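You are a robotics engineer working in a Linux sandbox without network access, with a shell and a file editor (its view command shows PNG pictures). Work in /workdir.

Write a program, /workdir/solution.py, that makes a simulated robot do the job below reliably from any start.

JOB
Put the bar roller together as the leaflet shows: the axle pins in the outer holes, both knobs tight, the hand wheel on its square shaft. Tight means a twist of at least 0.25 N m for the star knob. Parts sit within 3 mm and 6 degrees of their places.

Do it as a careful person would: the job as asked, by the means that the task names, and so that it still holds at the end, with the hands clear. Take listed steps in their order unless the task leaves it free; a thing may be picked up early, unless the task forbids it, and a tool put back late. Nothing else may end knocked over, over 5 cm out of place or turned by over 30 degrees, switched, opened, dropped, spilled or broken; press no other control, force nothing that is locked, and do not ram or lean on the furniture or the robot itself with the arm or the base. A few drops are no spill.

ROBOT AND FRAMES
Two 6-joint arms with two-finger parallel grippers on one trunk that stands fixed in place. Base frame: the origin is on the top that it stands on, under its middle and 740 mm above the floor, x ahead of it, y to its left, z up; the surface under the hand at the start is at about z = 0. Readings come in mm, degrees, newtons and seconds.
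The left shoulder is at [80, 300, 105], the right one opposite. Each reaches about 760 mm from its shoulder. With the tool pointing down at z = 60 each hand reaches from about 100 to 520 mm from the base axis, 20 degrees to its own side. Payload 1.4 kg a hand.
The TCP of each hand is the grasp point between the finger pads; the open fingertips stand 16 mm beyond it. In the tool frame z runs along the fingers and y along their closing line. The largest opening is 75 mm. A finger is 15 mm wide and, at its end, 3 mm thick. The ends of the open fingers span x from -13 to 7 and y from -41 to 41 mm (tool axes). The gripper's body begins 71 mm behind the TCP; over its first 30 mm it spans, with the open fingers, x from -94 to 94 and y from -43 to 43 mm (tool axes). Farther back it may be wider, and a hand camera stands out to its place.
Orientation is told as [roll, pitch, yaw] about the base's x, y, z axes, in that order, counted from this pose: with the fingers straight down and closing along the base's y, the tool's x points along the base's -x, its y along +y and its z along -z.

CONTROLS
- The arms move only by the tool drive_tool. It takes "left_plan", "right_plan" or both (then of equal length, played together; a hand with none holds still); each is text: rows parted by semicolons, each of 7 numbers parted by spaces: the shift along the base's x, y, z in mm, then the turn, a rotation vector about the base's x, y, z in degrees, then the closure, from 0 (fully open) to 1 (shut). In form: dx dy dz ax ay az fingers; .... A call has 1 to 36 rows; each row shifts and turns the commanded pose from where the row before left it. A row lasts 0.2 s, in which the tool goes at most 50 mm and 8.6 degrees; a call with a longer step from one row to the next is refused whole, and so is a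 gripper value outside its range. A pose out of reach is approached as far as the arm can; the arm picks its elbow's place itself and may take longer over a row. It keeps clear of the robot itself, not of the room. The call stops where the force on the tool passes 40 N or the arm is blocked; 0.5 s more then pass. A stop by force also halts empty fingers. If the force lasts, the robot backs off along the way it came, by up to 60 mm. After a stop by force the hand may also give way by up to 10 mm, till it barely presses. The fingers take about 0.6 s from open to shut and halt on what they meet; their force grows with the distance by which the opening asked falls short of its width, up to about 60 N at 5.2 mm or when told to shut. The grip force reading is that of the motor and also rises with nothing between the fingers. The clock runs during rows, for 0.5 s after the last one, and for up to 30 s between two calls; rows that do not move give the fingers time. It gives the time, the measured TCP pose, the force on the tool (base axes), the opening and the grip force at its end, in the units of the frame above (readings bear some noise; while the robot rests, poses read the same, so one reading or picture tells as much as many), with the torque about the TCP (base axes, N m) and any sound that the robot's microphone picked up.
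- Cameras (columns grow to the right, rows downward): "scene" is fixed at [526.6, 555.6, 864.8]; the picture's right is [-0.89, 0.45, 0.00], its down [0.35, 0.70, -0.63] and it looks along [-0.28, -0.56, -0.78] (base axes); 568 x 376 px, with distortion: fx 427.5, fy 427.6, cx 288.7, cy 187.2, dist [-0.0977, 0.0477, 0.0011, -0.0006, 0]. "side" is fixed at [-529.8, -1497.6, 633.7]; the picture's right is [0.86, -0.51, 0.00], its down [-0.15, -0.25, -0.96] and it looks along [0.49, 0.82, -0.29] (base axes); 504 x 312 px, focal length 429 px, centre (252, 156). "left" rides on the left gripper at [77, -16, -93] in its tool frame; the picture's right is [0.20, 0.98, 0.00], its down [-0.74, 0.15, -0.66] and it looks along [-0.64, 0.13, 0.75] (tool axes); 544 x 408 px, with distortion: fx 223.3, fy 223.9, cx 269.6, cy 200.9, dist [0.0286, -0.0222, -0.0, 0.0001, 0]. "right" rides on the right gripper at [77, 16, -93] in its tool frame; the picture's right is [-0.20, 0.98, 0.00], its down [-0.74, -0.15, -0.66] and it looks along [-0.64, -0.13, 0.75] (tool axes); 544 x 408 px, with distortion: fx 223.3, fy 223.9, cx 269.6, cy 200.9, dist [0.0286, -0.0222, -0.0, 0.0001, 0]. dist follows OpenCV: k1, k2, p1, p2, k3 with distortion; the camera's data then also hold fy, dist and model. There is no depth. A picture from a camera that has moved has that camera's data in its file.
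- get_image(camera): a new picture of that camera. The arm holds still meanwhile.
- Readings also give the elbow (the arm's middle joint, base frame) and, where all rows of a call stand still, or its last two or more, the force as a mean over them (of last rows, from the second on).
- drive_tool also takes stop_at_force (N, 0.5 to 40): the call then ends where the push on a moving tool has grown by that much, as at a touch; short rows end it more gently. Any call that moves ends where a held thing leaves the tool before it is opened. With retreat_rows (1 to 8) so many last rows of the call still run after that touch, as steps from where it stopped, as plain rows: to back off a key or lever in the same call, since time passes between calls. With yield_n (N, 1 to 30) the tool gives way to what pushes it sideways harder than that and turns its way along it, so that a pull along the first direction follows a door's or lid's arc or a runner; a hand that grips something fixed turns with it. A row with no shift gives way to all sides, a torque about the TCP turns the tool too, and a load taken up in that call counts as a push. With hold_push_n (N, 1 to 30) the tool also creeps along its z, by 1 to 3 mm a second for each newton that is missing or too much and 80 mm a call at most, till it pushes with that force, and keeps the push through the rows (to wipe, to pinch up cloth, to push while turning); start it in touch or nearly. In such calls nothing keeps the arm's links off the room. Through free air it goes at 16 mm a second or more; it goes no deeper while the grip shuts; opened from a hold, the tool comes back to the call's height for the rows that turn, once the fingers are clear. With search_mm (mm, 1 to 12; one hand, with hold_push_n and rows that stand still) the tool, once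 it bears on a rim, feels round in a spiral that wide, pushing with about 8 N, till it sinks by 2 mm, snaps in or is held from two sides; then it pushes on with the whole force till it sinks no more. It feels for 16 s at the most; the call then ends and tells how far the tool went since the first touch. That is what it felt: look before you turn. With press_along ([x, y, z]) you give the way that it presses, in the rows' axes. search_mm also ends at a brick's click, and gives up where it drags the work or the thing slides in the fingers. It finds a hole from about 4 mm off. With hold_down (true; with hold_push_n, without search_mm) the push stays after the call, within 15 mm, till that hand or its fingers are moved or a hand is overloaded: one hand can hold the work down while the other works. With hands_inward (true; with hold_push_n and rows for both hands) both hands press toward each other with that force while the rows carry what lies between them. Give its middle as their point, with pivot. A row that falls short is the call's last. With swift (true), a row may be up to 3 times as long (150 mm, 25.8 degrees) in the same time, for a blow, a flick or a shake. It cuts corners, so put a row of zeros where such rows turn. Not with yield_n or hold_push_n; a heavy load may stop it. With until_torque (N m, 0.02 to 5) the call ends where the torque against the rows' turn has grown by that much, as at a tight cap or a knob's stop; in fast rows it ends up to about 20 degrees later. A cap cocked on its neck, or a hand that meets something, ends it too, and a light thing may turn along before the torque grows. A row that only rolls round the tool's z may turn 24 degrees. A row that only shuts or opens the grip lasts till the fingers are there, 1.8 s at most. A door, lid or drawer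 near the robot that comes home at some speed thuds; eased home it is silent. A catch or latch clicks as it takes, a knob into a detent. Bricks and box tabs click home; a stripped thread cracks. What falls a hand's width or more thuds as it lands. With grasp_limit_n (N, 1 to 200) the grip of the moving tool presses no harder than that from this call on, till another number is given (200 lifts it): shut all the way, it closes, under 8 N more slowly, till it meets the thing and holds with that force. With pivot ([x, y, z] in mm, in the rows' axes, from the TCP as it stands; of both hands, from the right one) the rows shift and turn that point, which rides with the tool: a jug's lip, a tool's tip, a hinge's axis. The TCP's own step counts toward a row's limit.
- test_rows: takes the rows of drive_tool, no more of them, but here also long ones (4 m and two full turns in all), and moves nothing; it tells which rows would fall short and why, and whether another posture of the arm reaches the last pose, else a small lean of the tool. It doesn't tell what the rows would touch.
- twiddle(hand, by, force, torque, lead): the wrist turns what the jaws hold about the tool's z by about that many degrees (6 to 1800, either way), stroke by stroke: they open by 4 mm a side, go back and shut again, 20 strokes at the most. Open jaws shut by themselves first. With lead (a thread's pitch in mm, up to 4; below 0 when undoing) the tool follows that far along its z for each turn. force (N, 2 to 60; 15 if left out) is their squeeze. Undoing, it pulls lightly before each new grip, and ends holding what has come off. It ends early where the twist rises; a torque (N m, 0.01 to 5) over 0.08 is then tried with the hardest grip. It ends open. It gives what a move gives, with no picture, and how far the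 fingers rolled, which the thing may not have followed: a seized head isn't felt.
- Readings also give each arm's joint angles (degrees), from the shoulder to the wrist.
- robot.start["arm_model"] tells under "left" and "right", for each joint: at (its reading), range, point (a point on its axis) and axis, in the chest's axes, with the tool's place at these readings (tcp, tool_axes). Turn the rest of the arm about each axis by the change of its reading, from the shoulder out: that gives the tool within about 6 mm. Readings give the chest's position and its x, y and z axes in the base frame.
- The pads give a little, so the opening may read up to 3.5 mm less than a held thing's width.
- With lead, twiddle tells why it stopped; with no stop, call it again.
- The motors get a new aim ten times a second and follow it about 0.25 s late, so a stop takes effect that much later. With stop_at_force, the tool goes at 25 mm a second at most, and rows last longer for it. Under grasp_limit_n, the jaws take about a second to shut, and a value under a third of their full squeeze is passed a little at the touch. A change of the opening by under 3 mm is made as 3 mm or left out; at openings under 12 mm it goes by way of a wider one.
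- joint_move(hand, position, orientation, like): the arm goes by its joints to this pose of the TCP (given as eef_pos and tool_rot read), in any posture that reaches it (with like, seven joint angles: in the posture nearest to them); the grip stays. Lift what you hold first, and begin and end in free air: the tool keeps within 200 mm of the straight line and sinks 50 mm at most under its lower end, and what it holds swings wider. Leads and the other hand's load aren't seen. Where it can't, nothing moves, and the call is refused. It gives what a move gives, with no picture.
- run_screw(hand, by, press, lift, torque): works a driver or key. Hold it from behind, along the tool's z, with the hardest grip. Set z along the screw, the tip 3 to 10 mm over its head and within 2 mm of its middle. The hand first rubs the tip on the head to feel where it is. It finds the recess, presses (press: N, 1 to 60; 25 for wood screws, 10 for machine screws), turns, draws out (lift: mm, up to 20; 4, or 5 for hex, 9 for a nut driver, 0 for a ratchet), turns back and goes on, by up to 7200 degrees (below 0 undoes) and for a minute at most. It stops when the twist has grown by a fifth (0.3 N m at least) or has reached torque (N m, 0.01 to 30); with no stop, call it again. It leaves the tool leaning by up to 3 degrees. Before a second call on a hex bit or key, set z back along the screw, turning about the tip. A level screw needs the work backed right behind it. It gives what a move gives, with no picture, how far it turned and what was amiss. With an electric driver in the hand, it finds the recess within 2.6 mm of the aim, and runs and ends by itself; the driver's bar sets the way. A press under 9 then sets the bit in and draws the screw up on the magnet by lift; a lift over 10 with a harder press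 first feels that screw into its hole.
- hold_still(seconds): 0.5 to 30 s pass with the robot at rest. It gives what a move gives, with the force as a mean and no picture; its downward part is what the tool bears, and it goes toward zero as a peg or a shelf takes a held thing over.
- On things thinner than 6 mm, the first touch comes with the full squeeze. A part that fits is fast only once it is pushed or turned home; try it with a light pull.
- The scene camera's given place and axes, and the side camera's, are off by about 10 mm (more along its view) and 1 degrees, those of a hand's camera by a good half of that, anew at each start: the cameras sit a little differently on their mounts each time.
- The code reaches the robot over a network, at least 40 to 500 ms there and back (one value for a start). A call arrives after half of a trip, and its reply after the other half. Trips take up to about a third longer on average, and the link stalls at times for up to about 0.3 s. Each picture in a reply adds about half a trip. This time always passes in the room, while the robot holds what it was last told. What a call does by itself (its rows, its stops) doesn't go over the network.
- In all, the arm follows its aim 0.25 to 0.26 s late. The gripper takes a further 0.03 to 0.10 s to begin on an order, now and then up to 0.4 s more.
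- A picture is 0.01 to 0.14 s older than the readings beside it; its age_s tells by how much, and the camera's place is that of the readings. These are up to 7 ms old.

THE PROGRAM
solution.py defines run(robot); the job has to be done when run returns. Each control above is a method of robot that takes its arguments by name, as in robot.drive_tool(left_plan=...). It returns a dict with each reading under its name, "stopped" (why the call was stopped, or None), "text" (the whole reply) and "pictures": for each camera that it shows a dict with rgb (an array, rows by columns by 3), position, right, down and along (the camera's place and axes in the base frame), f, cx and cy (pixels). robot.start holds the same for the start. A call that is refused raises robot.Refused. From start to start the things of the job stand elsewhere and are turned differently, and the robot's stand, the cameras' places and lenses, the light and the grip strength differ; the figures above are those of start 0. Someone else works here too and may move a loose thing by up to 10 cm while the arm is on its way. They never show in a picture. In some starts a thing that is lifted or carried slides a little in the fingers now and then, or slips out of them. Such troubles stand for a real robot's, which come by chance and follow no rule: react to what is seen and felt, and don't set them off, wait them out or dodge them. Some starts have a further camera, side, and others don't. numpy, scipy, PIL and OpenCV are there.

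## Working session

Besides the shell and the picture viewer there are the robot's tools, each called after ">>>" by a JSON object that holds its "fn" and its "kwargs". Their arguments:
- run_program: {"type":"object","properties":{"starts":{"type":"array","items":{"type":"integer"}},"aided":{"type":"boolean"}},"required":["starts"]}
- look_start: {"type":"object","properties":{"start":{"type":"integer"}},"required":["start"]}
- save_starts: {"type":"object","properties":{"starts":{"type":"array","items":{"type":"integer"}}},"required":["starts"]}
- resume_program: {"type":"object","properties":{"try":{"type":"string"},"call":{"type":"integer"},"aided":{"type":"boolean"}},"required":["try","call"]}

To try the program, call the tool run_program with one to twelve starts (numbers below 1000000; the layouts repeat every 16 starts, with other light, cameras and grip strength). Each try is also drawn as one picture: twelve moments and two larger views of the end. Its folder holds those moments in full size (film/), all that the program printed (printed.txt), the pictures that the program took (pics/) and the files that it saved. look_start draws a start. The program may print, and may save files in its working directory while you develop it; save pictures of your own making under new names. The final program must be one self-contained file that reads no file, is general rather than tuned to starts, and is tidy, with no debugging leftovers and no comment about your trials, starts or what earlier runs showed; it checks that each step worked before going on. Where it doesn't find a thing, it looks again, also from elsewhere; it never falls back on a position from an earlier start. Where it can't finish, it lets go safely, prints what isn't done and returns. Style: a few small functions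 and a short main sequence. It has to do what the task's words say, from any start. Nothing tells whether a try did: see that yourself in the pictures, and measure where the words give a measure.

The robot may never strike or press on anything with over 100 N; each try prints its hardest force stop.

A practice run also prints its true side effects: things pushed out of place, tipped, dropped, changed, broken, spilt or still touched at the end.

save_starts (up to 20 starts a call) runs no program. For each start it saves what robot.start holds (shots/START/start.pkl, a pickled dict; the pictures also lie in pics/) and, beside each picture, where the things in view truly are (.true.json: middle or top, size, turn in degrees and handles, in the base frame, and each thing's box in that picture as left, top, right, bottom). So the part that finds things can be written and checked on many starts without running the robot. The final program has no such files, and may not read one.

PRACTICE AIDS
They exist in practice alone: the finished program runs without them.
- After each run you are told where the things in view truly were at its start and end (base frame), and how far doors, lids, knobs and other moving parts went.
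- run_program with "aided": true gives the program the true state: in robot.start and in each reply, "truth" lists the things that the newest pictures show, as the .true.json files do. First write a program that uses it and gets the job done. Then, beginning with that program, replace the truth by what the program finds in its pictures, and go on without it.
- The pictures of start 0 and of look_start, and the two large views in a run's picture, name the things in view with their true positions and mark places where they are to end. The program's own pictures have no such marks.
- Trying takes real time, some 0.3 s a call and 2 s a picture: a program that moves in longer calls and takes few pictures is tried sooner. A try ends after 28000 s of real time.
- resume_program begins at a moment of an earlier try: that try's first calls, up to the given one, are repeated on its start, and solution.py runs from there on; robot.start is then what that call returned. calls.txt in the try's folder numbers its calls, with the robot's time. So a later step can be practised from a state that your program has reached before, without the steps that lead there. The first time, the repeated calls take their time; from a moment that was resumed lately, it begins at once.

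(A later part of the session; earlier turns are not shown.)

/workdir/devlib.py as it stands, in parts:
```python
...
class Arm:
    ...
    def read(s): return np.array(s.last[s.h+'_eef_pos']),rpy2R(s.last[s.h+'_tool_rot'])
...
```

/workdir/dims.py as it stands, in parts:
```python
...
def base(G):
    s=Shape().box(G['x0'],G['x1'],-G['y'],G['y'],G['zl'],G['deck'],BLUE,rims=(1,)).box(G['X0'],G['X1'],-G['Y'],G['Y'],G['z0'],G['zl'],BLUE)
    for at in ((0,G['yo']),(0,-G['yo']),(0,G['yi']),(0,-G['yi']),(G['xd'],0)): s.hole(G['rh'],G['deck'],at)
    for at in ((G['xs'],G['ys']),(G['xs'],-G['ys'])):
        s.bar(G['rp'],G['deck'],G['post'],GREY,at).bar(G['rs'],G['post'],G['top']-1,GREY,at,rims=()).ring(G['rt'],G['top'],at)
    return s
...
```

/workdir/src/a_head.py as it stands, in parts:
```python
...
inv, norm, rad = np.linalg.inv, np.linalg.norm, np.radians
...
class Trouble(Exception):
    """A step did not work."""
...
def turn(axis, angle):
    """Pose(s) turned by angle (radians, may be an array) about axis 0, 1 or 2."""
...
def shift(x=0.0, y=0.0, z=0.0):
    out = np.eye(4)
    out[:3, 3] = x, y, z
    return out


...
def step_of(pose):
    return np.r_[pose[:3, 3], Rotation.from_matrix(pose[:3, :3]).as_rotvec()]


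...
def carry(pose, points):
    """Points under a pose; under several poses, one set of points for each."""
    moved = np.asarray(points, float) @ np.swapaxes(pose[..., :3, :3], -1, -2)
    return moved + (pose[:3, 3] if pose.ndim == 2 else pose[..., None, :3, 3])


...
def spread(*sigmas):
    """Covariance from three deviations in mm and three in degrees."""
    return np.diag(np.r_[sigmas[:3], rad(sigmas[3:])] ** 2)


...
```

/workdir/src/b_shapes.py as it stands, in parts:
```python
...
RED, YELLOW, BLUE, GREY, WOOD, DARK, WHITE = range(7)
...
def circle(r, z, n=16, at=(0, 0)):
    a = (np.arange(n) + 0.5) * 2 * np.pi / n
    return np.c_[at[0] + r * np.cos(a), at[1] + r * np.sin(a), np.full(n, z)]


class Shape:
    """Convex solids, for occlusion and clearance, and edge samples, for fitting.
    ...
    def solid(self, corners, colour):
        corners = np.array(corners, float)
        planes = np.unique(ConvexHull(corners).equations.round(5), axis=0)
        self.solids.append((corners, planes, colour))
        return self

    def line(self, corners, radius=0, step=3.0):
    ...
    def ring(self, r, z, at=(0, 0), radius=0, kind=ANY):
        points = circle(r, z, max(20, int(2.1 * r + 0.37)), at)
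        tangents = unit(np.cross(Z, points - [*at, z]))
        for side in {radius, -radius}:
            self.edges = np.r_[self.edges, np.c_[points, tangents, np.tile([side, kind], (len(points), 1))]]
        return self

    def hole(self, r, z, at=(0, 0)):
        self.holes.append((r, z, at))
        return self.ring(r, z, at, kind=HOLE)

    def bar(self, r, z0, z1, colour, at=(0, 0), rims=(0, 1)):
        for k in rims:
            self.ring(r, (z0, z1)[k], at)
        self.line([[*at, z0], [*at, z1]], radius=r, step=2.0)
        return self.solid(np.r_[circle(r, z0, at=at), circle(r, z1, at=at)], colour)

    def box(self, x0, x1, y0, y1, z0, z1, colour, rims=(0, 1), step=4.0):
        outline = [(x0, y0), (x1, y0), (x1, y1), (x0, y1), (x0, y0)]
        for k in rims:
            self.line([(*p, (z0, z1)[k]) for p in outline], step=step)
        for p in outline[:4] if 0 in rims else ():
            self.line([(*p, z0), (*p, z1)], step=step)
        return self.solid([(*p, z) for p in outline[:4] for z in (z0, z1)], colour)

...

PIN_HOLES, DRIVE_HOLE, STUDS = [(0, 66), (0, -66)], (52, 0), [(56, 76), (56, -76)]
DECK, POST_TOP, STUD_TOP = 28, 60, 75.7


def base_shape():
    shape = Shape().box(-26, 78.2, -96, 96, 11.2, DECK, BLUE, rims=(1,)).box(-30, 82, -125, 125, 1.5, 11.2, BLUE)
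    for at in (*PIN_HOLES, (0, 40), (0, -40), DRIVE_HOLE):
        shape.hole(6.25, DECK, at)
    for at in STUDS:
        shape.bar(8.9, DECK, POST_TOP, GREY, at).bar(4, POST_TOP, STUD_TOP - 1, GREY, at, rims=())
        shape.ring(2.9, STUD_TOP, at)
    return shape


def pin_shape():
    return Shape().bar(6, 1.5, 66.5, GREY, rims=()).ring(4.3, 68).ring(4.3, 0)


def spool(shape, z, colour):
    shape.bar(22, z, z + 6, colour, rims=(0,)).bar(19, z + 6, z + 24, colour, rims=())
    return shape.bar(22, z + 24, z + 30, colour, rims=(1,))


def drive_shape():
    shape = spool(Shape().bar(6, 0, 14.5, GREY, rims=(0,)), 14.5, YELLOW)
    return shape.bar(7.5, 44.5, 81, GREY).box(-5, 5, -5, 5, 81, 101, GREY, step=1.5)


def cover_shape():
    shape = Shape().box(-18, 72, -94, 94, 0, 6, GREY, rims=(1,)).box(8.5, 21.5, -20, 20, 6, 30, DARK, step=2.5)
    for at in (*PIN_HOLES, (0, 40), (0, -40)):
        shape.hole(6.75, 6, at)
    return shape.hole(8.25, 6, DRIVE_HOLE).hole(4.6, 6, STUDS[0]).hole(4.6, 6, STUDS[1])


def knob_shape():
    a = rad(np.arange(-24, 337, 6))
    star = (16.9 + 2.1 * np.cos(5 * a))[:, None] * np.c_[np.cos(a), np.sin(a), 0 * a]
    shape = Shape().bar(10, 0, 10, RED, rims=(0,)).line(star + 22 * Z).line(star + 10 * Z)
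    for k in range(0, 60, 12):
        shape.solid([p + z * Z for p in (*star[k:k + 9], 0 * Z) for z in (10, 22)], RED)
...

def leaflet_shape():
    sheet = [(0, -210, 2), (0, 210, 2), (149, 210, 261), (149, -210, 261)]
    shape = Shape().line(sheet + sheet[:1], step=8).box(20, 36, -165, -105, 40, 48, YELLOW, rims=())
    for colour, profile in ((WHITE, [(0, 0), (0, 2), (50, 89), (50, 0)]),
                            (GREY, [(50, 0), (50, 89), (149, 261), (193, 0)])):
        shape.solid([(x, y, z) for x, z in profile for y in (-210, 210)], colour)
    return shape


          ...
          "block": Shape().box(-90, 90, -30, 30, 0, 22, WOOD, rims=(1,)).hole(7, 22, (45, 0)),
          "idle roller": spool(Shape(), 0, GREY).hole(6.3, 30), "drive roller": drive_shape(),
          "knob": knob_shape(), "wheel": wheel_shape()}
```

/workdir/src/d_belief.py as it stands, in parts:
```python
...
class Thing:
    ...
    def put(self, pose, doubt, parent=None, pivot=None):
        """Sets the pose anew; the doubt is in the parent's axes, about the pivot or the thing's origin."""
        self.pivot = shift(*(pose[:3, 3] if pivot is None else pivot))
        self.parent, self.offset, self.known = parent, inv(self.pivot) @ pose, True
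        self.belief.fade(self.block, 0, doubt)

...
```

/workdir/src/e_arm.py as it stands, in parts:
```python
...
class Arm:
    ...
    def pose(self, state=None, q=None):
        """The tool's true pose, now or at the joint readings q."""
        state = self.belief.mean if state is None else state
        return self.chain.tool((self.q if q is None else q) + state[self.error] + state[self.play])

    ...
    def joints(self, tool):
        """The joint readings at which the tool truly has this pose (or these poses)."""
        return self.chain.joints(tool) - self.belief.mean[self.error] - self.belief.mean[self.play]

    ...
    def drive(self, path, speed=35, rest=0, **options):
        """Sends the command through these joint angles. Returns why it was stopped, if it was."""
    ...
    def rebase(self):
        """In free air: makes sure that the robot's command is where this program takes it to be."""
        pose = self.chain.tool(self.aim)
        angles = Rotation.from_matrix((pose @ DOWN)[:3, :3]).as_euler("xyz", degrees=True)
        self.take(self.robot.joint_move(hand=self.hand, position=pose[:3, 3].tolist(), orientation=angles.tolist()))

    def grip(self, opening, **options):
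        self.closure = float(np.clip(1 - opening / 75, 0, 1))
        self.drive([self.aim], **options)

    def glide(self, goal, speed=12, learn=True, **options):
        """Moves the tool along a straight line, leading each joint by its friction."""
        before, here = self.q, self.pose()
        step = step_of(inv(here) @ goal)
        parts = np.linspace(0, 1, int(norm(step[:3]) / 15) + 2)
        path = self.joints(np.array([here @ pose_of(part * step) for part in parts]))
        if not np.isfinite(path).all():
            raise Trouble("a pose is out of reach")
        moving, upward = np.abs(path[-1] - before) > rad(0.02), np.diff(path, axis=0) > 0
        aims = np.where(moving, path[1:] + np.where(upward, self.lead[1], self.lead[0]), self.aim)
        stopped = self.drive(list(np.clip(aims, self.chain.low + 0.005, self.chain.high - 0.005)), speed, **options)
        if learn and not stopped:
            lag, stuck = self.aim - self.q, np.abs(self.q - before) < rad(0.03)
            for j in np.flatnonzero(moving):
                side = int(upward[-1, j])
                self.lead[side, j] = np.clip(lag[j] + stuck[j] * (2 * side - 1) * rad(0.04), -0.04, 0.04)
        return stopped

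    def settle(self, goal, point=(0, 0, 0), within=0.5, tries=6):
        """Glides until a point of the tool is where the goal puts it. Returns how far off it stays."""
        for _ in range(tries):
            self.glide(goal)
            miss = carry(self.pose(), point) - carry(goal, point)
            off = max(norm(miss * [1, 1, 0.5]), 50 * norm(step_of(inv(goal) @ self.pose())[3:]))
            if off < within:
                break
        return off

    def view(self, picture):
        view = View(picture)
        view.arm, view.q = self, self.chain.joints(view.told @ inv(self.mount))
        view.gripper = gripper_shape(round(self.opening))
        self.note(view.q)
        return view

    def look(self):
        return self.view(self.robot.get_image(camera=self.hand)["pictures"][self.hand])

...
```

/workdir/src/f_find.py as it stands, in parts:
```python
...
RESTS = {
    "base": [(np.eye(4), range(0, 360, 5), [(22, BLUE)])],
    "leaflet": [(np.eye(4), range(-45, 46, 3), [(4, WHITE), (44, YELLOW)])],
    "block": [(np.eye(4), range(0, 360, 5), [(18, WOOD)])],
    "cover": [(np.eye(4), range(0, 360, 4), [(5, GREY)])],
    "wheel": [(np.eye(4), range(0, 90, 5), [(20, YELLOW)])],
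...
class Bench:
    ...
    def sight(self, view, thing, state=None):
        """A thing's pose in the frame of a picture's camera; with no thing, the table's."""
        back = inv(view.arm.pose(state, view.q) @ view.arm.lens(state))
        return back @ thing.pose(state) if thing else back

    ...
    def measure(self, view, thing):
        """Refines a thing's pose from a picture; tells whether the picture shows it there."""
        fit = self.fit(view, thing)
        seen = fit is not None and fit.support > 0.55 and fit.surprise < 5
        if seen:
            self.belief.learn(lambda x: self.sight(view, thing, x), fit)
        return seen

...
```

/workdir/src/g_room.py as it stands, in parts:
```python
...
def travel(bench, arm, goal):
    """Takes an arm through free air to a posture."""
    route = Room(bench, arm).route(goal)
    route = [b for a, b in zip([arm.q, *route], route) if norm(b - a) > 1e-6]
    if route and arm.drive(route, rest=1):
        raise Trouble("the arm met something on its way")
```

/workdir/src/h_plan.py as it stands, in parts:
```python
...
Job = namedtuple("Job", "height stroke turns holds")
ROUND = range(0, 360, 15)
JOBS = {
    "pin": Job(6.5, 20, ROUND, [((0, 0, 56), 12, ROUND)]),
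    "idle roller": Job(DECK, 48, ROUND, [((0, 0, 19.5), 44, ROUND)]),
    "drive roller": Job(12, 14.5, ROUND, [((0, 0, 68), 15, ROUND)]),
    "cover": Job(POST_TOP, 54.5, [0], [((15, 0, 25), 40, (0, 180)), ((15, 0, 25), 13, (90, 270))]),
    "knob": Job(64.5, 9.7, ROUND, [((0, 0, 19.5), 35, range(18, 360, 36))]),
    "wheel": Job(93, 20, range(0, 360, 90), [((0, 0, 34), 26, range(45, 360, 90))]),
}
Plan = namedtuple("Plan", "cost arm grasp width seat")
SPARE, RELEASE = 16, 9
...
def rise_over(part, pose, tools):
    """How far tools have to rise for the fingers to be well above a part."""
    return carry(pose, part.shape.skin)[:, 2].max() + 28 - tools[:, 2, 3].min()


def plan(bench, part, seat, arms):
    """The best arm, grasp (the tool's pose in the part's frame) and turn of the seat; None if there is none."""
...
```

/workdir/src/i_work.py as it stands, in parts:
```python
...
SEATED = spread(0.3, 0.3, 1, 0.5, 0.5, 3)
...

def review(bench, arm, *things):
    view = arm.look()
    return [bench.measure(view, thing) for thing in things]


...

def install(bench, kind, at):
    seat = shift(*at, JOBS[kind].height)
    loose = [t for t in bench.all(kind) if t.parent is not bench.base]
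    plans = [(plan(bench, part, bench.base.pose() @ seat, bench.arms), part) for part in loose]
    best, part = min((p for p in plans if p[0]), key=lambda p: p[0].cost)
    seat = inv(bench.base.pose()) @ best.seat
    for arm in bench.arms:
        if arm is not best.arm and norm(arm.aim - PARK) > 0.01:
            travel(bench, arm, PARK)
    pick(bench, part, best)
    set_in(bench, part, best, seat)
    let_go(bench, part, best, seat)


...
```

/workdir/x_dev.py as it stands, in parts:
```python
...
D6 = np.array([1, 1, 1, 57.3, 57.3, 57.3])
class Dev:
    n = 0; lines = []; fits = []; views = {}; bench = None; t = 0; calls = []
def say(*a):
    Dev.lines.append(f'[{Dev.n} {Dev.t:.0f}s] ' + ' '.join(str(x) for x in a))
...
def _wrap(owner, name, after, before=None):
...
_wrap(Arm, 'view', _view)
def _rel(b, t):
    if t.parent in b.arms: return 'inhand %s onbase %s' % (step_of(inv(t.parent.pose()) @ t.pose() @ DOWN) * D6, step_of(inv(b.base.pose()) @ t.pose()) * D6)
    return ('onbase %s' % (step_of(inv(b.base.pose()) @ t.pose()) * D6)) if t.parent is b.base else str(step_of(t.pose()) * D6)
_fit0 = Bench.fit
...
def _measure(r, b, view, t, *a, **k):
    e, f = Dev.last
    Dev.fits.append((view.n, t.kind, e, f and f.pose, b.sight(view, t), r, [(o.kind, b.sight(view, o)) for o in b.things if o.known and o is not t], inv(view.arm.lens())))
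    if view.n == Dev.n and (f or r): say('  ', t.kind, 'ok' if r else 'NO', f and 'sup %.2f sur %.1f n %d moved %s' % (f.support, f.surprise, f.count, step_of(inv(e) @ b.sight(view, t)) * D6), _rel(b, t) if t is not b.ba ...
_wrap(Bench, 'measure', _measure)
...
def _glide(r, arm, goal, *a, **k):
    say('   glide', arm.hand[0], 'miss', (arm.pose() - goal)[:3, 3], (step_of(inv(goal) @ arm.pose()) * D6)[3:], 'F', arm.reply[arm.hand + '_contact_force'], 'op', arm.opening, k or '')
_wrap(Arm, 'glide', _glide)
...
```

View /workdir/v/m.png

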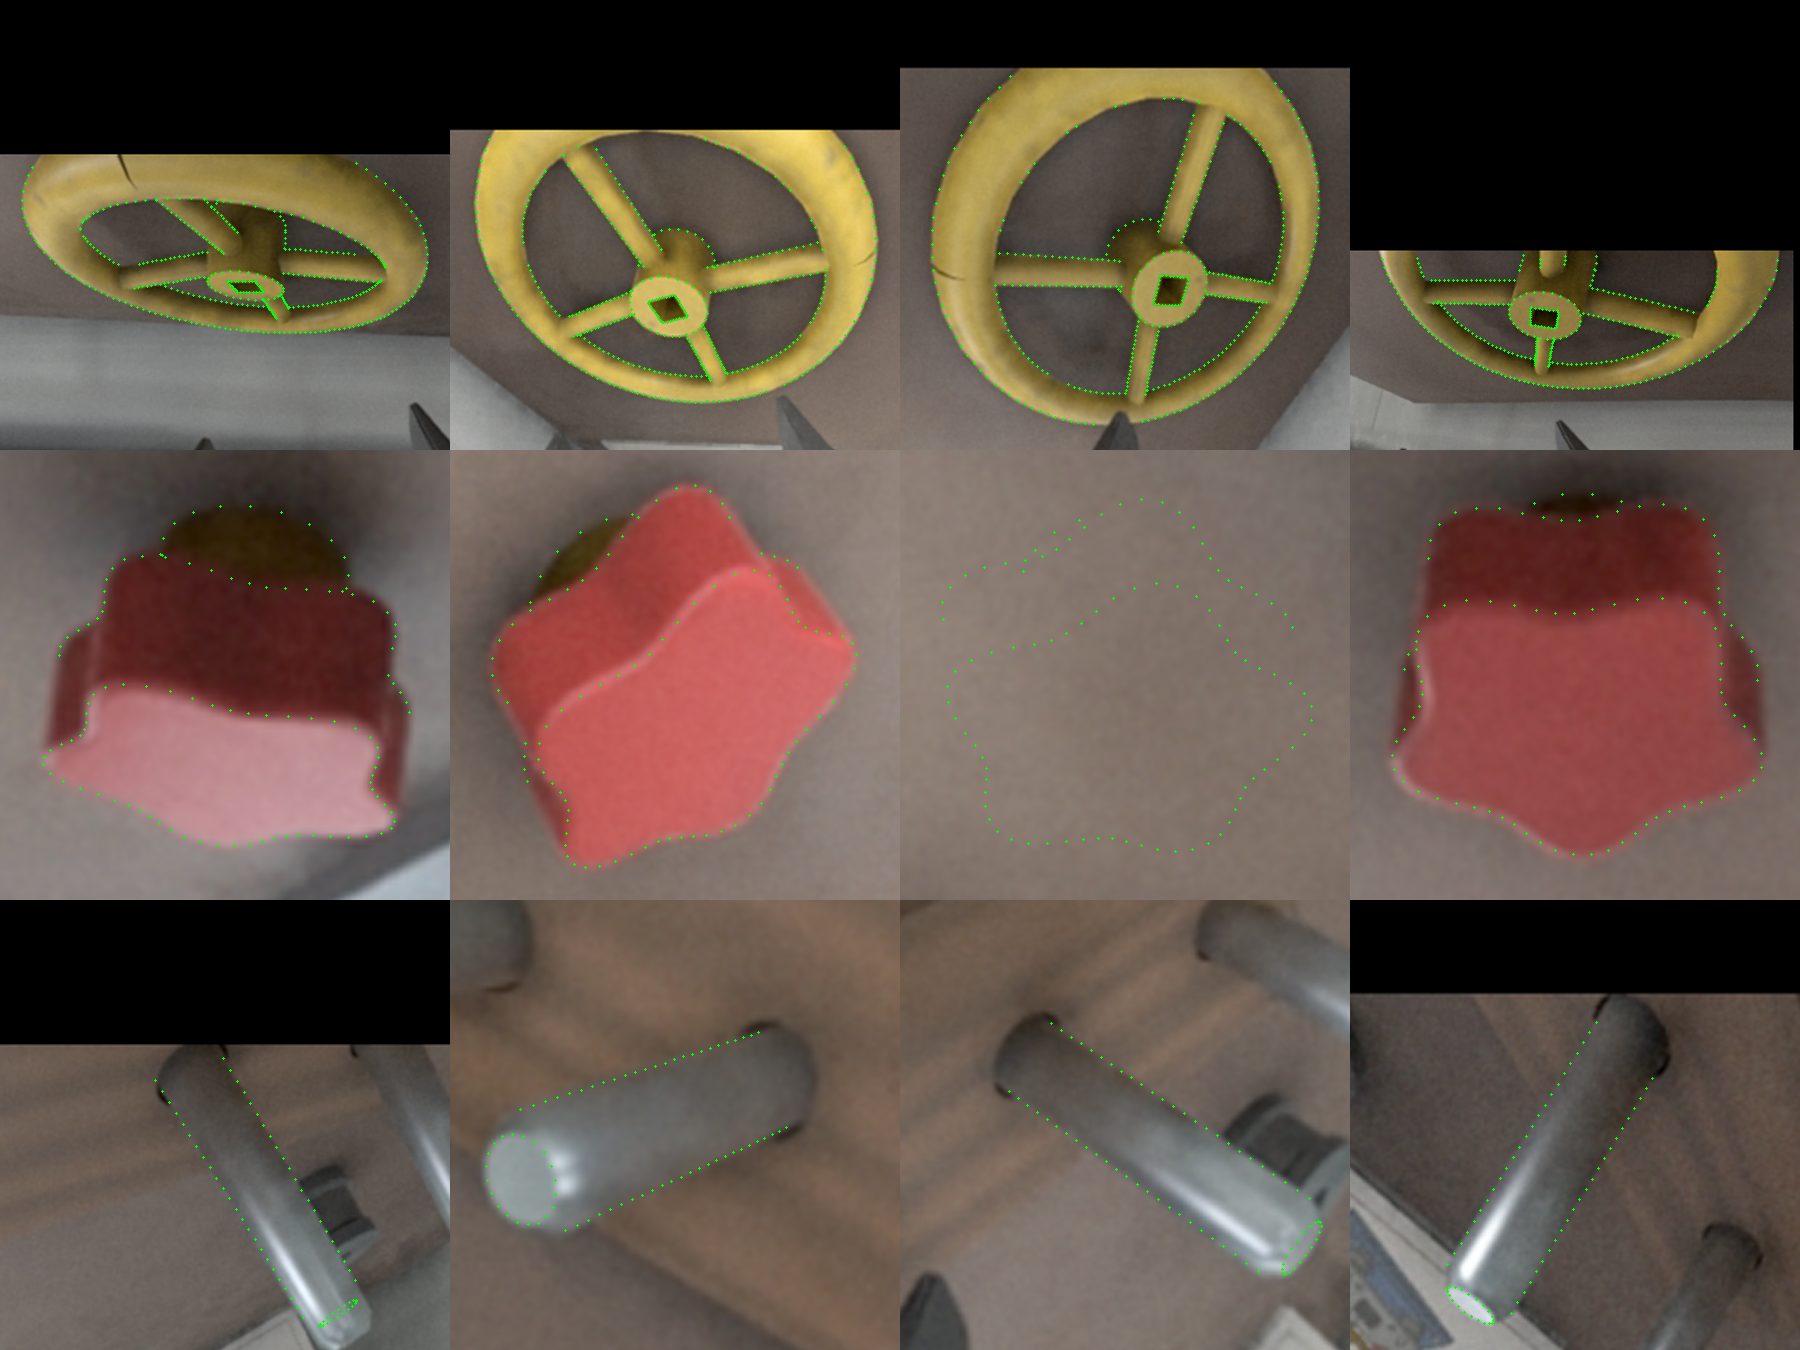

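```bash
cd /workdir && python3 - <<'E'
import re
p='src/b_shapes.py'; s=open(p).read()
a=s.index("PIN_HOLES, DRIVE_HOLE"); b=s.index("def leaflet_shape")
s=s[:a]+'''PIN_HOLES, DRIVE_HOLE, STUDS = [(0, 66), (0, -66)], (52, 0), [(56, 76), (56, -76)]


def square(half, z):
    return circle(half * 2 ** 0.5, z, 4)[[0, 1, 2, 3, 0]]


def base_shape():
    shape = Shape().box(-26.1, 78.1, -96.1, 96.1, 11, 28, BLUE, rims=(1,)).box(-30, 82, -125, 125, 1.2, 11, BLUE)
    for at in (*PIN_HOLES, (0, 40), (0, -40), DRIVE_HOLE):
        shape.hole(6.3, 28, at)
    for at in STUDS:
        shape.bar(8.9, 28, 60, GREY, at).bar(3.9, 60, 74, GREY, at, rims=()).ring(2.9, 75.6, at)
    return shape


def pin_shape():
    shape = Shape().bar(5.95, 2.5, 65.5, GREY, rims=(0,)).ring(4.2, 68).ring(4.2, 0)
    return shape.solid(np.r_[circle(4.2, 0), circle(5.9, 2.5), circle(5.9, 65.5), circle(4.2, 68)], GREY)


def spool(shape, z, colour):
    return shape.bar(21.9, z, z + 6, colour).bar(19.4, z + 8, z + 22, colour).bar(21.9, z + 24, z + 30, colour) \\
        .solid(np.r_[circle(19.4, z + 6), circle(19.4, z + 24)], colour)


def drive_shape():
    shape = spool(Shape().bar(5.9, 1.5, 15, GREY, rims=(0,)), 15, YELLOW).bar(7.45, 45, 81, GREY)
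    shape.box(-4.8, 4.8, -4.8, 4.8, 81, 98, GREY, rims=(0,), step=1.5).line(square(3.5, 101), step=1.2)
    return shape.solid(np.r_[square(4.8, 98), square(3.5, 101)], GREY)


def cover_shape():
    shape = Shape().box(-18, 72, -94, 94, 0, 8, GREY, rims=(1,)).box(8.4, 21.4, -20.5, 20.5, 8, 29.5, DARK, step=2.5)
    for at in (*PIN_HOLES, (0, 40), (0, -40)):
        shape.hole(6.75, 8, at)
    return shape.hole(8.25, 8, DRIVE_HOLE).hole(4.7, 8, STUDS[0]).hole(4.7, 8, STUDS[1])


def knob_shape():
    a = rad(np.arange(-24, 337, 6))
    star = (16.95 + 2.2 * np.cos(5 * a))[:, None] * np.c_[np.cos(a), np.sin(a), 0 * a]
    shape = Shape().bar(9.5, 0, 10.4, YELLOW, rims=(0,)).line(star + 22 * Z).line(star + 10.4 * Z)
    for k in range(0, 60, 12):
        shape.solid([p + z * Z for p in (*star[k:k + 9], 0 * Z) for z in (10.4, 22)], RED)
    return shape.solid(np.r_[circle(14.7, 10.4), circle(14.7, 22)], RED)


def wheel_shape():
    shape = Shape().ring(59.7, 20, radius=6.6).bar(14.4, 1.4, 24, YELLOW).line(square(5.55, 24), step=1.5)
    section = circle(1, 0, 8)[:, [0, 2, 1]]
    for k in range(4):
        ends = carry(turn(2, k * np.pi / 2), [(0, 14, 15), (0, 54, 19.5)])
        shape.line(ends, radius=4, step=2)
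        shape.solid((ends[:, None] + carry(turn(2, k * np.pi / 2), 4 * section)).reshape(-1, 3), YELLOW)
    for k in range(20):
        ends = [carry(turn(2, (k + j) * np.pi / 10), 6.4 * section + [60, 0, 20]) for j in (0, 1)]
        shape.solid(np.concatenate(ends), YELLOW)
    return shape


'''+s[b:]
s=s.replace(".hole(6.3, 30)",".hole(6.4, 30)")
open(p,'w').write(s)
p='src/h_plan.py'; s=open(p).read()
a=s.index("JOBS = {"); b=s.index("Plan = ")
s=s[:a]+'''JOBS = {
    "pin": Job(12, 16, ROUND, [((0, 0, 56), 12, ROUND)]),
    "idle roller": Job(28, 52, ROUND, [((0, 0, 19.5), 44, ROUND)]),
    "drive roller": Job(13, 15, ROUND, [((0, 0, 68), 15, ROUND)]),
    "cover": Job(60, 54, [0], [((15, 0, 27), 41, (0, 180))]),
    "knob": Job(68, 7.6, ROUND, [((0, 0, 20), 35, range(18, 360, 36))]),
    "wheel": Job(94, 20, range(0, 360, 90), [((0, 0, 29), 29, range(45, 360, 90))]),
}
'''+s[b:]
open(p,'w').write(s)
p='src/f_find.py'; s=open(p).read()
s=s.replace("[(22, BLUE)]","[(24, BLUE)]").replace("[(5, GREY)]","[(7, GREY)]")
open(p,'w').write(s)
p='src/e_arm.py'; s=open(p).read()
a=s.index("        if learn and not stopped:"); b=s.index("    def view(")
s=s[:a]+'''        if learn and not stopped:
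            side, joint = upward[-1].astype(int), np.arange(6)
            rate = np.clip(np.abs(path[-1] - before) / rad(1), 0.25, 0.5) * moving
            self.lead[side, joint] += rate * np.clip(self.aim - self.q - self.lead[side, joint], -0.01, 0.01)
        return stopped

    def settle(self, goal, point=(0, 0, 0), within=0.5):
        """Glides until a point of the tool is where the goal puts it; its height counts less."""
        for attempt in range(8):
            miss = carry(self.pose(), point) - carry(goal, point)
            off = max(norm(miss[:2]), abs(miss[2]) / 4, 50 * norm(step_of(inv(goal) @ self.pose())[3:]))
            if off < within * (1 + attempt / 10):
                break
            self.glide(goal)

'''+s[b:]
open(p,'w').write(s)
p='src/i_work.py'; s=open(p).read()
a=s.index("def review("); b=s.index("def install(")
s=s[:a]+'''HELD, SLID = spread(0.7, 0.3, 1, 0.7, 1, 1.5), spread(4, 0.5, 6, 2, 8, 8)


def review(bench, arm, part):
    """Takes a picture, and measures the machine and the part in it; tells whether the part was seen."""
    view = arm.look()
    for thing in bench.things:
        if thing is not part and bench.base in (thing, thing.parent):
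            bench.measure(view, thing)
    if part is not arm.load:
        return bench.measure(view, part)
    for doubt in (HELD, SLID):
        part.put(arm.hold, doubt, arm, (0, 0, 0))
        if bench.measure(view, part):
            if doubt is SLID:
                arm.hold = inv(arm.pose()) @ part.pose()
            return True
    return False


def pick(bench, part, plan):
    arm = plan.arm
    grasp = lambda rise: shift(z=rise) @ part.pose() @ plan.grasp
    rise = max(rise_over(part, part.pose(), grasp(0)[None]), 35)
    arm.grip(plan.width + SPARE)
    travel(bench, arm, arm.joints(grasp(rise)))
    for height in (rise, 0, 0):
        if not review(bench, arm, part):
            raise Trouble(f"the {part.kind} is not where it was")
        arm.settle(grasp(height), within=0.6 + height / 20)
    arm.grip(0)
    held = inv(arm.pose()) @ part.pose()
    arm.load, arm.hold = part, shift(y=-carry(held, plan.grasp[:3, 3])[1]) @ held
    review(bench, arm, part)
    arm.glide(shift(z=rise) @ arm.pose())
    review(bench, arm, part)


def set_in(bench, part, arm, seat, stroke, end=1):
    """Lowers the held part into its seat step by step; where it meets a rim, lifts it and aims anew."""
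    height = lambda: (inv(bench.base.pose() @ seat) @ part.pose())[2, 3]
    tool = lambda rise: aside @ bench.base.pose() @ shift(z=rise) @ seat @ inv(part.pose()) @ arm.pose()
    foot = lambda: carry(inv(arm.pose()), part.pose()[:3, 3])
    aside, misses = np.eye(4), 0
    travel(bench, arm, arm.joints(tool(stroke + 15)))
    for rise in (10, 3, 3):
        review(bench, arm, part)
        arm.settle(tool(stroke + rise), foot())
    while height() > end:
        before = height()
        arm.glide(tool(max(before - 7, -4)), speed=3, learn=False)
        review(bench, arm, part)
        if before - height() < 1.5 and height() > end:
            misses += 1
            if misses > 12:
                raise Trouble(f"the {part.kind} does not go in")
            aside = shift(*(0.8 * (misses - 1) ** 0.5 * carry(turn(2, 2.4 * misses), X)))
            rise = height() + 4
            arm.glide(tool(rise), learn=False)
            review(bench, arm, part)
            arm.settle(tool(rise), foot())


def let_go(bench, part, plan, seat):
    arm = plan.arm
    part.put(seat, SEATED, bench.base)
    arm.load = None
    arm.drive([arm.q])
    arm.grip(plan.width + RELEASE)
    review(bench, arm, part)
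    arm.glide(shift(z=max(rise_over(part, part.pose(), arm.pose()[None]), 35)) @ arm.pose(), learn=False)
    arm.rebase()
    review(bench, arm, part)


'''+s[b:]
s=s.replace("set_in(bench, part, best, seat)","set_in(bench, part, best.arm, seat, JOBS[kind].stroke)")
open(p,'w').write(s)
p='x_dev.py'; s=open(p).read()
s=s.replace('''    if view.n == Dev.n and (f or r): say(''','''    if view.n == Dev.n and (f or r) and (not r or t.parent in b.arms or (t is not b.base and t.parent is not b.base) or t is Dev.part): say(''')
s=s.replace("calls = []","calls = []; part = None")
s=s.replace("_rel(b, t) if t is not b.base else '')","_rel(b, t) if t is not b.base else '', _true(b, t))")
s=s.replace("def _rel(b, t):",'''NAMES = {'wheel': 'hand wheel', 'cover': 'cover plate', 'block': 'axle block', 'knob': 'star knob', 'pin': 'axle pin'}
def _true(b, t):
    T = [x for x in (Dev.calls[-1][3].get('truth') or []) if x['name'] == NAMES.get(t.kind, t.kind)]
    if not T: return ''
    p = t.pose()[:2, 3]; x = min(T, key=lambda x: norm(p - x['centre'][:2]))
    return 'TRUE %d %d z%d t%d y%d' % (*x['centre'][:2], x['foot_top_z'][0], x['tilt'], x['yaw'])
_wrap(globals(), 'pick', None, lambda b, part, *a: setattr(Dev, 'part', part))
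def _rel(b, t):''')
s=s.replace("'sup %.2f sur %.1f n %d moved %s' % (f.support, f.surprise, f.count, step_of(inv(e) @ b.sight(view, t)) * D6)","'%.2f/%.1f/%d' % (f.support, f.surprise, f.count)")
s=s.replace("'inhand %s onbase %s'","'H%s B%s'").replace("'onbase %s'","'B%s'")
s=s.replace("say('   glide', arm.hand[0], 'miss', (arm.pose() - goal)[:3, 3], (step_of(inv(goal) @ arm.pose()) * D6)[3:], 'F', arm.reply[arm.hand + '_contact_force'], 'op', arm.opening, k or '')","say('   glide', (arm.pose() - goal)[:3, 3], (step_of(inv(goal) @ arm.pose()) * D6)[3:], 'F', arm.reply[arm.hand + '_contact_force'], 'L' if k.get('learn', 1) else '')")
open(p,'w').write(s)
E
python3 build.py x_dev.py && python3 -c "import solution"
```

```text
(no output)
```

>>> {"fn": "run_program", "kwargs": {"starts": [0,3,6,7,10,11], "aided": true}}

```text
start 0: the program ran to its end; ended at 124 s after 85 calls; force stops 0; side effects: none; picture: runs/013_start0/film.png
truly, at the start (base frame, mm): axle pin middle [202.0, 240.0, 39.0], turned -108.0 degrees; idle roller middle [332.0, 253.0, 15.0], turned -156.0 degrees; axle pin middle [188.0, 198.0, 39.0], turned -108.0 degrees; idle roller middle [451.0, -20.0, 15.0], turned -103.0 degrees; drive roller middle [203.0, -19.0, 51.0], turned 80.0 degrees; cover plate middle [304.0, -359.0, 15.0], turned -91.0 degrees; hand wheel middle [577.0, -326.0, 14.0], turned -169.0 degrees; star knob middle [435.0, -130.0, 11.0], turned 54.0 degrees; star knob middle [217.0, -253.0, 11.0], turned -2.0 degrees; axle block middle [182.0, 179.0, 11.0], turned -108.0 degrees; leaflet middle [601.0, 49.0, 133.0], turned -91.0 degrees
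truly, at the end (base frame, mm): axle pin middle [202.0, 240.0, 39.0], turned -108.0 degrees; idle roller middle [332.0, 253.0, 15.0], turned -156.0 degrees; axle pin middle [316.0, -14.0, 46.0], turned -75.0 degrees; idle roller middle [451.0, -20.0, 15.0], turned -103.0 degrees; drive roller middle [203.0, -19.0, 51.0], turned 80.0 degrees; cover plate middle [304.0, -359.0, 15.0], turned -91.0 degrees; hand wheel middle [577.0, -326.0, 14.0], turned -169.0 degrees; star knob middle [435.0, -130.0, 11.0], turned 54.0 degrees; star knob middle [217.0, -253.0, 11.0], turned -2.0 degrees; axle block middle [182.0, 179.0, 11.0], turned -108.0 degrees; leaflet middle [601.0, 49.0, 133.0], turned -91.0 degrees
~~~~~~~~~~~~~~~~~~~~~~~~~~~~^^^^^^^^^^^^
  File "solution.py", line 1107, in run
    install(bench, kind, at)
    ~~~~~~~^^^^^^^^^^^^^^^^^
  File "solution.py", line 1132, in g
    r = f(*a, **k)
  File "solution.py", line 1094, in install
    pick(bench, part, best)
    ~~~~^^^^^^^^^^^^^^^^^^^
  File "solution.py", line 1132, in g
    r = f(*a, **k)
  File "solution.py", line 1038, in pick
    raise Trouble(f"the {part.kind} is not where it was")
<run_path>.Trouble: the pin is not where it was

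calls 85 sim 124 s cpu 37 s

start 3: the program ran to its end; ended at 89 s after 43 calls; force stops 0; side effects: none; picture: runs/013_start3/film.png
truly, at the start (base frame, mm): axle pin middle [339.0, 171.0, 39.0], turned -108.0 degrees; idle roller middle [450.0, 74.0, 15.0], turned 152.0 degrees; axle pin middle [326.0, 128.0, 39.0], turned -108.0 degrees; idle roller middle [224.0, -119.0, 15.0], turned 173.0 degrees; drive roller middle [205.0, -28.0, 51.0], turned -173.0 degrees; cover plate middle [422.0, -366.0, 15.0], turned -92.0 degrees; hand wheel middle [590.0, -400.0, 14.0], turned -33.0 degrees; star knob middle [431.0, -8.0, 11.0], turned -29.0 degrees; star knob middle [191.0, -230.0, 11.0], turned -142.0 degrees; axle block middle [319.0, 109.0, 11.0], turned -108.0 degrees; leaflet middle [601.0, 4.0, 133.0], turned -88.0 degrees
truly, at the end (base frame, mm): axle pin middle [339.0, 171.0, 39.0], turned -108.0 degrees; idle roller middle [450.0, 74.0, 15.0], turned 152.0 degrees; axle pin middle [326.0, 128.0, 39.0], turned -108.0 degrees; idle roller middle [224.0, -119.0, 15.0], turned 173.0 degrees; drive roller middle [205.0, -28.0, 51.0], turned -173.0 degrees; cover plate middle [422.0, -366.0, 15.0], turned -92.0 degrees; hand wheel middle [590.0, -400.0, 14.0], turned -33.0 degrees; star knob middle [431.0, -8.0, 11.0], turned -29.0 degrees; star knob middle [191.0, -230.0, 11.0], turned -142.0 degrees; axle block middle [319.0, 109.0, 11.0], turned -108.0 degrees; leaflet middle [601.0, 4.0, 133.0], turned -88.0 degrees
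~~~~~~~~~~~~~~~~~~~~~~~~~~~~^^^^^^^^^^^^
  File "solution.py", line 1107, in run
    install(bench, kind, at)
    ~~~~~~~^^^^^^^^^^^^^^^^^
  File "solution.py", line 1132, in g
    r = f(*a, **k)
  File "solution.py", line 1094, in install
    pick(bench, part, best)
    ~~~~^^^^^^^^^^^^^^^^^^^
  File "solution.py", line 1132, in g
    r = f(*a, **k)
  File "solution.py", line 1038, in pick
    raise Trouble(f"the {part.kind} is not where it was")
<run_path>.Trouble: the pin is not where it was

calls 43 sim 89 s cpu 35 s

start 6: the program ran to its end; ended at 213 s after 134 calls; force stops 0; side effects: none; picture: runs/013_start6/film.png
truly, at the start (base frame, mm): axle pin middle [219.0, 244.0, 39.0], turned -92.0 degrees; idle roller middle [334.0, 254.0, 15.0], turned 140.0 degrees; axle pin middle [217.0, 199.0, 39.0], turned -92.0 degrees; idle roller middle [243.0, 26.0, 15.0], turned 177.0 degrees; drive roller middle [104.0, 23.0, 51.0], turned 124.0 degrees; cover plate middle [267.0, -340.0, 15.0], turned -61.0 degrees; hand wheel middle [582.0, -230.0, 14.0], turned 11.0 degrees; star knob middle [124.0, -133.0, 11.0], turned 177.0 degrees; star knob middle [252.0, -64.0, 11.0], turned -140.0 degrees; axle block middle [217.0, 179.0, 11.0], turned -92.0 degrees; leaflet middle [607.0, 113.0, 133.0], turned -89.0 degrees
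truly, at the end (base frame, mm): axle pin middle [316.0, -146.0, 46.0], turned 151.0 degrees; idle roller middle [334.0, 254.0, 15.0], turned 140.0 degrees; axle pin middle [316.0, -14.0, 46.0], turned -90.0 degrees; idle roller middle [243.0, 26.0, 15.0], turned 177.0 degrees; drive roller middle [104.0, 23.0, 51.0], turned 124.0 degrees; cover plate middle [267.0, -340.0, 15.0], turned -61.0 degrees; hand wheel middle [582.0, -230.0, 14.0], turned 11.0 degrees; star knob middle [124.0, -133.0, 11.0], turned 177.0 degrees; star knob middle [252.0, -64.0, 11.0], turned -140.0 degrees; axle block middle [216.0, 179.0, 11.0], turned -91.0 degrees; leaflet middle [607.0, 113.0, 133.0], turned -89.0 degrees
ench, part, best, seat)
    ~~~~~~^^^^^^^^^^^^^^^^^^^^^^^^^
  File "solution.py", line 1080, in let_go
    arm.glide(shift(z=max(rise_over(part, part.pose(), arm.pose()[None]), 35)) @ arm.pose(), learn=False)
    ~~~~~~~~~^^^^^^^^^^^^^^^^^^^^^^^^^^^^^^^^^^^^^^^^^^^^^^^^^^^^^^^^^^^^^^^^^^^^^^^^^^^^^^^^^^^^^^^^^^^^
  File "solution.py", line 1132, in g
    r = f(*a, **k)
  File "solution.py", line 657, in glide
    raise Trouble("a pose is out of reach")
<run_path>.Trouble: a pose is out of reach

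calls 134 sim 213 s cpu 39 s

start 7: the program ran to its end; ended at 339 s after 255 calls; force stops 0; side effects: none; picture: runs/013_start7/film.png
truly, at the start (base frame, mm): axle pin middle [369.0, 337.0, 39.0], turned -97.0 degrees; idle roller middle [256.0, 195.0, 15.0], turned 176.0 degrees; axle pin middle [363.0, 293.0, 39.0], turned -97.0 degrees; idle roller middle [207.0, 104.0, 15.0], turned -82.0 degrees; drive roller middle [147.0, -18.0, 51.0], turned -123.0 degrees; cover plate middle [276.0, -391.0, 15.0], turned 173.0 degrees; hand wheel middle [549.0, -243.0, 14.0], turned 144.0 degrees; star knob middle [214.0, -263.0, 11.0], turned -43.0 degrees; star knob middle [94.0, -95.0, 11.0], turned -112.0 degrees; axle block middle [361.0, 273.0, 11.0], turned -97.0 degrees; leaflet middle [544.0, 95.0, 133.0], turned -94.0 degrees
truly, at the end (base frame, mm): axle pin middle [316.0, -46.0, 46.0], turned -150.0 degrees; idle roller middle [316.0, -45.0, 43.0], turned 145.0 degrees; axle pin middle [316.0, 86.0, 46.0], turned -136.0 degrees; idle roller middle [315.0, 86.0, 43.0], turned -52.0 degrees; drive roller middle [368.0, 20.0, 64.0], turned -95.0 degrees; cover plate middle [276.0, -391.0, 15.0], turned 173.0 degrees; hand wheel middle [549.0, -243.0, 14.0], turned 144.0 degrees; star knob middle [214.0, -263.0, 11.0], turned -43.0 degrees; star knob middle [94.0, -95.0, 11.0], turned -112.0 degrees; leaflet middle [544.0, 95.0, 133.0], turned -94.0 degrees; axle block middle [361.0, 273.0, 11.0], turned -97.0 degrees
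  try: globals().get('experiment', _run)(Rec(robot))
         ~~~~~~~~~~~~~~~~~~~~~~~~~~~~~~~~~^^^^^^^^^^^^
  File "solution.py", line 1107, in run
    install(bench, kind, at)
    ~~~~~~~^^^^^^^^^^^^^^^^^
  File "solution.py", line 1132, in g
    r = f(*a, **k)
  File "solution.py", line 1089, in install
    best, part = min((p for p in plans if p[0]), key=lambda p: p[0].cost)
                 ~~~^^^^^^^^^^^^^^^^^^^^^^^^^^^^^^^^^^^^^^^^^^^^^^^^^^^^^
ValueError: min() iterable argument is empty

calls 255 sim 339 s cpu 54 s

start 10: the program ran to its end; ended at 329 s after 285 calls; force stops 0; side effects: roll axle0 is still touched; picture: runs/013_start10/film.png
truly, at the start (base frame, mm): axle pin middle [219.0, 241.0, 39.0], turned -82.0 degrees; idle roller middle [230.0, -77.0, 15.0], turned 9.0 degrees; axle pin middle [225.0, 197.0, 39.0], turned -82.0 degrees; idle roller middle [464.0, 23.0, 15.0], turned 21.0 degrees; drive roller middle [368.0, 140.0, 51.0], turned 36.0 degrees; cover plate middle [230.0, -305.0, 15.0], turned -3.0 degrees; hand wheel middle [474.0, -328.0, 14.0], turned -104.0 degrees; star knob middle [116.0, -17.0, 11.0], turned 73.0 degrees; star knob middle [455.0, -190.0, 11.0], turned -168.0 degrees; axle block middle [228.0, 177.0, 11.0], turned -82.0 degrees; leaflet middle [607.0, 27.0, 133.0], turned -90.0 degrees
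truly, at the end (base frame, mm): axle pin middle [316.0, -146.0, 46.0], turned 154.0 degrees; idle roller middle [230.0, -77.0, 15.0], turned 9.0 degrees; axle pin middle [316.0, -14.0, 46.0], turned -104.0 degrees; idle roller middle [464.0, 23.0, 15.0], turned 21.0 degrees; drive roller middle [368.0, 140.0, 51.0], turned 36.0 degrees; cover plate middle [230.0, -305.0, 15.0], turned -3.0 degrees; hand wheel middle [474.0, -328.0, 14.0], turned -104.0 degrees; star knob middle [116.0, -17.0, 11.0], turned 73.0 degrees; star knob middle [455.0, -190.0, 11.0], turned -168.0 degrees; leaflet middle [607.0, 27.0, 133.0], turned -90.0 degrees; axle block middle [228.0, 177.0, 11.0], turned -82.0 degrees
~~~~~~~~~~~~~~~~~~~~~~~~~~~~~~~^^^^^^^^^^^^
  File "solution.py", line 1107, in run
    install(bench, kind, at)
    ~~~~~~~^^^^^^^^^^^^^^^^^
  File "solution.py", line 1132, in g
    r = f(*a, **k)
  File "solution.py", line 1095, in install
    set_in(bench, part, best.arm, seat, JOBS[kind].stroke)
    ~~~~~~^^^^^^^^^^^^^^^^^^^^^^^^^^^^^^^^^^^^^^^^^^^^^^^^
  File "solution.py", line 1065, in set_in
    raise Trouble(f"the {part.kind} does not go in")
<run_path>.Trouble: the pin does not go in

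calls 285 sim 328 s cpu 47 s

start 11: the program ran to its end; ended at 303 s after 289 calls; force stops 0; side effects: none; picture: runs/013_start11/film.png
truly, at the start (base frame, mm): axle pin middle [246.0, 244.0, 39.0], turned -114.0 degrees; idle roller middle [457.0, -22.0, 15.0], turned -144.0 degrees; axle pin middle [228.0, 203.0, 39.0], turned -114.0 degrees; idle roller middle [343.0, 126.0, 15.0], turned 176.0 degrees; drive roller middle [182.0, -16.0, 51.0], turned -36.0 degrees; cover plate middle [261.0, -393.0, 15.0], turned -122.0 degrees; hand wheel middle [469.0, -312.0, 14.0], turned 178.0 degrees; star knob middle [467.0, -105.0, 11.0], turned -79.0 degrees; star knob middle [424.0, -198.0, 11.0], turned -151.0 degrees; axle block middle [220.0, 185.0, 11.0], turned -114.0 degrees; leaflet middle [606.0, 40.0, 133.0], turned -90.0 degrees
truly, at the end (base frame, mm): axle pin middle [316.0, -146.0, 46.0], turned -75.0 degrees; idle roller middle [316.0, -146.0, 43.0], turned -97.0 degrees; axle pin middle [316.0, -14.0, 46.0], turned -165.0 degrees; idle roller middle [316.0, -13.0, 43.0], turned 177.0 degrees; drive roller middle [368.0, -80.0, 64.0], turned -9.0 degrees; cover plate middle [261.0, -393.0, 15.0], turned -122.0 degrees; hand wheel middle [469.0, -312.0, 14.0], turned 178.0 degrees; star knob middle [467.0, -105.0, 11.0], turned -79.0 degrees; star knob middle [424.0, -198.0, 11.0], turned -151.0 degrees; leaflet middle [606.0, 40.0, 133.0], turned -90.0 degrees; axle block middle [219.0, 185.0, 11.0], turned -114.0 degrees
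ench, part, best, seat)
    ~~~~~~^^^^^^^^^^^^^^^^^^^^^^^^^
  File "solution.py", line 1080, in let_go
    arm.glide(shift(z=max(rise_over(part, part.pose(), arm.pose()[None]), 35)) @ arm.pose(), learn=False)
    ~~~~~~~~~^^^^^^^^^^^^^^^^^^^^^^^^^^^^^^^^^^^^^^^^^^^^^^^^^^^^^^^^^^^^^^^^^^^^^^^^^^^^^^^^^^^^^^^^^^^^
  File "solution.py", line 1132, in g
    r = f(*a, **k)
  File "solution.py", line 657, in glide
    raise Trouble("a pose is out of reach")
<run_path>.Trouble: a pose is out of reach

calls 289 sim 302 s cpu 55 s
```

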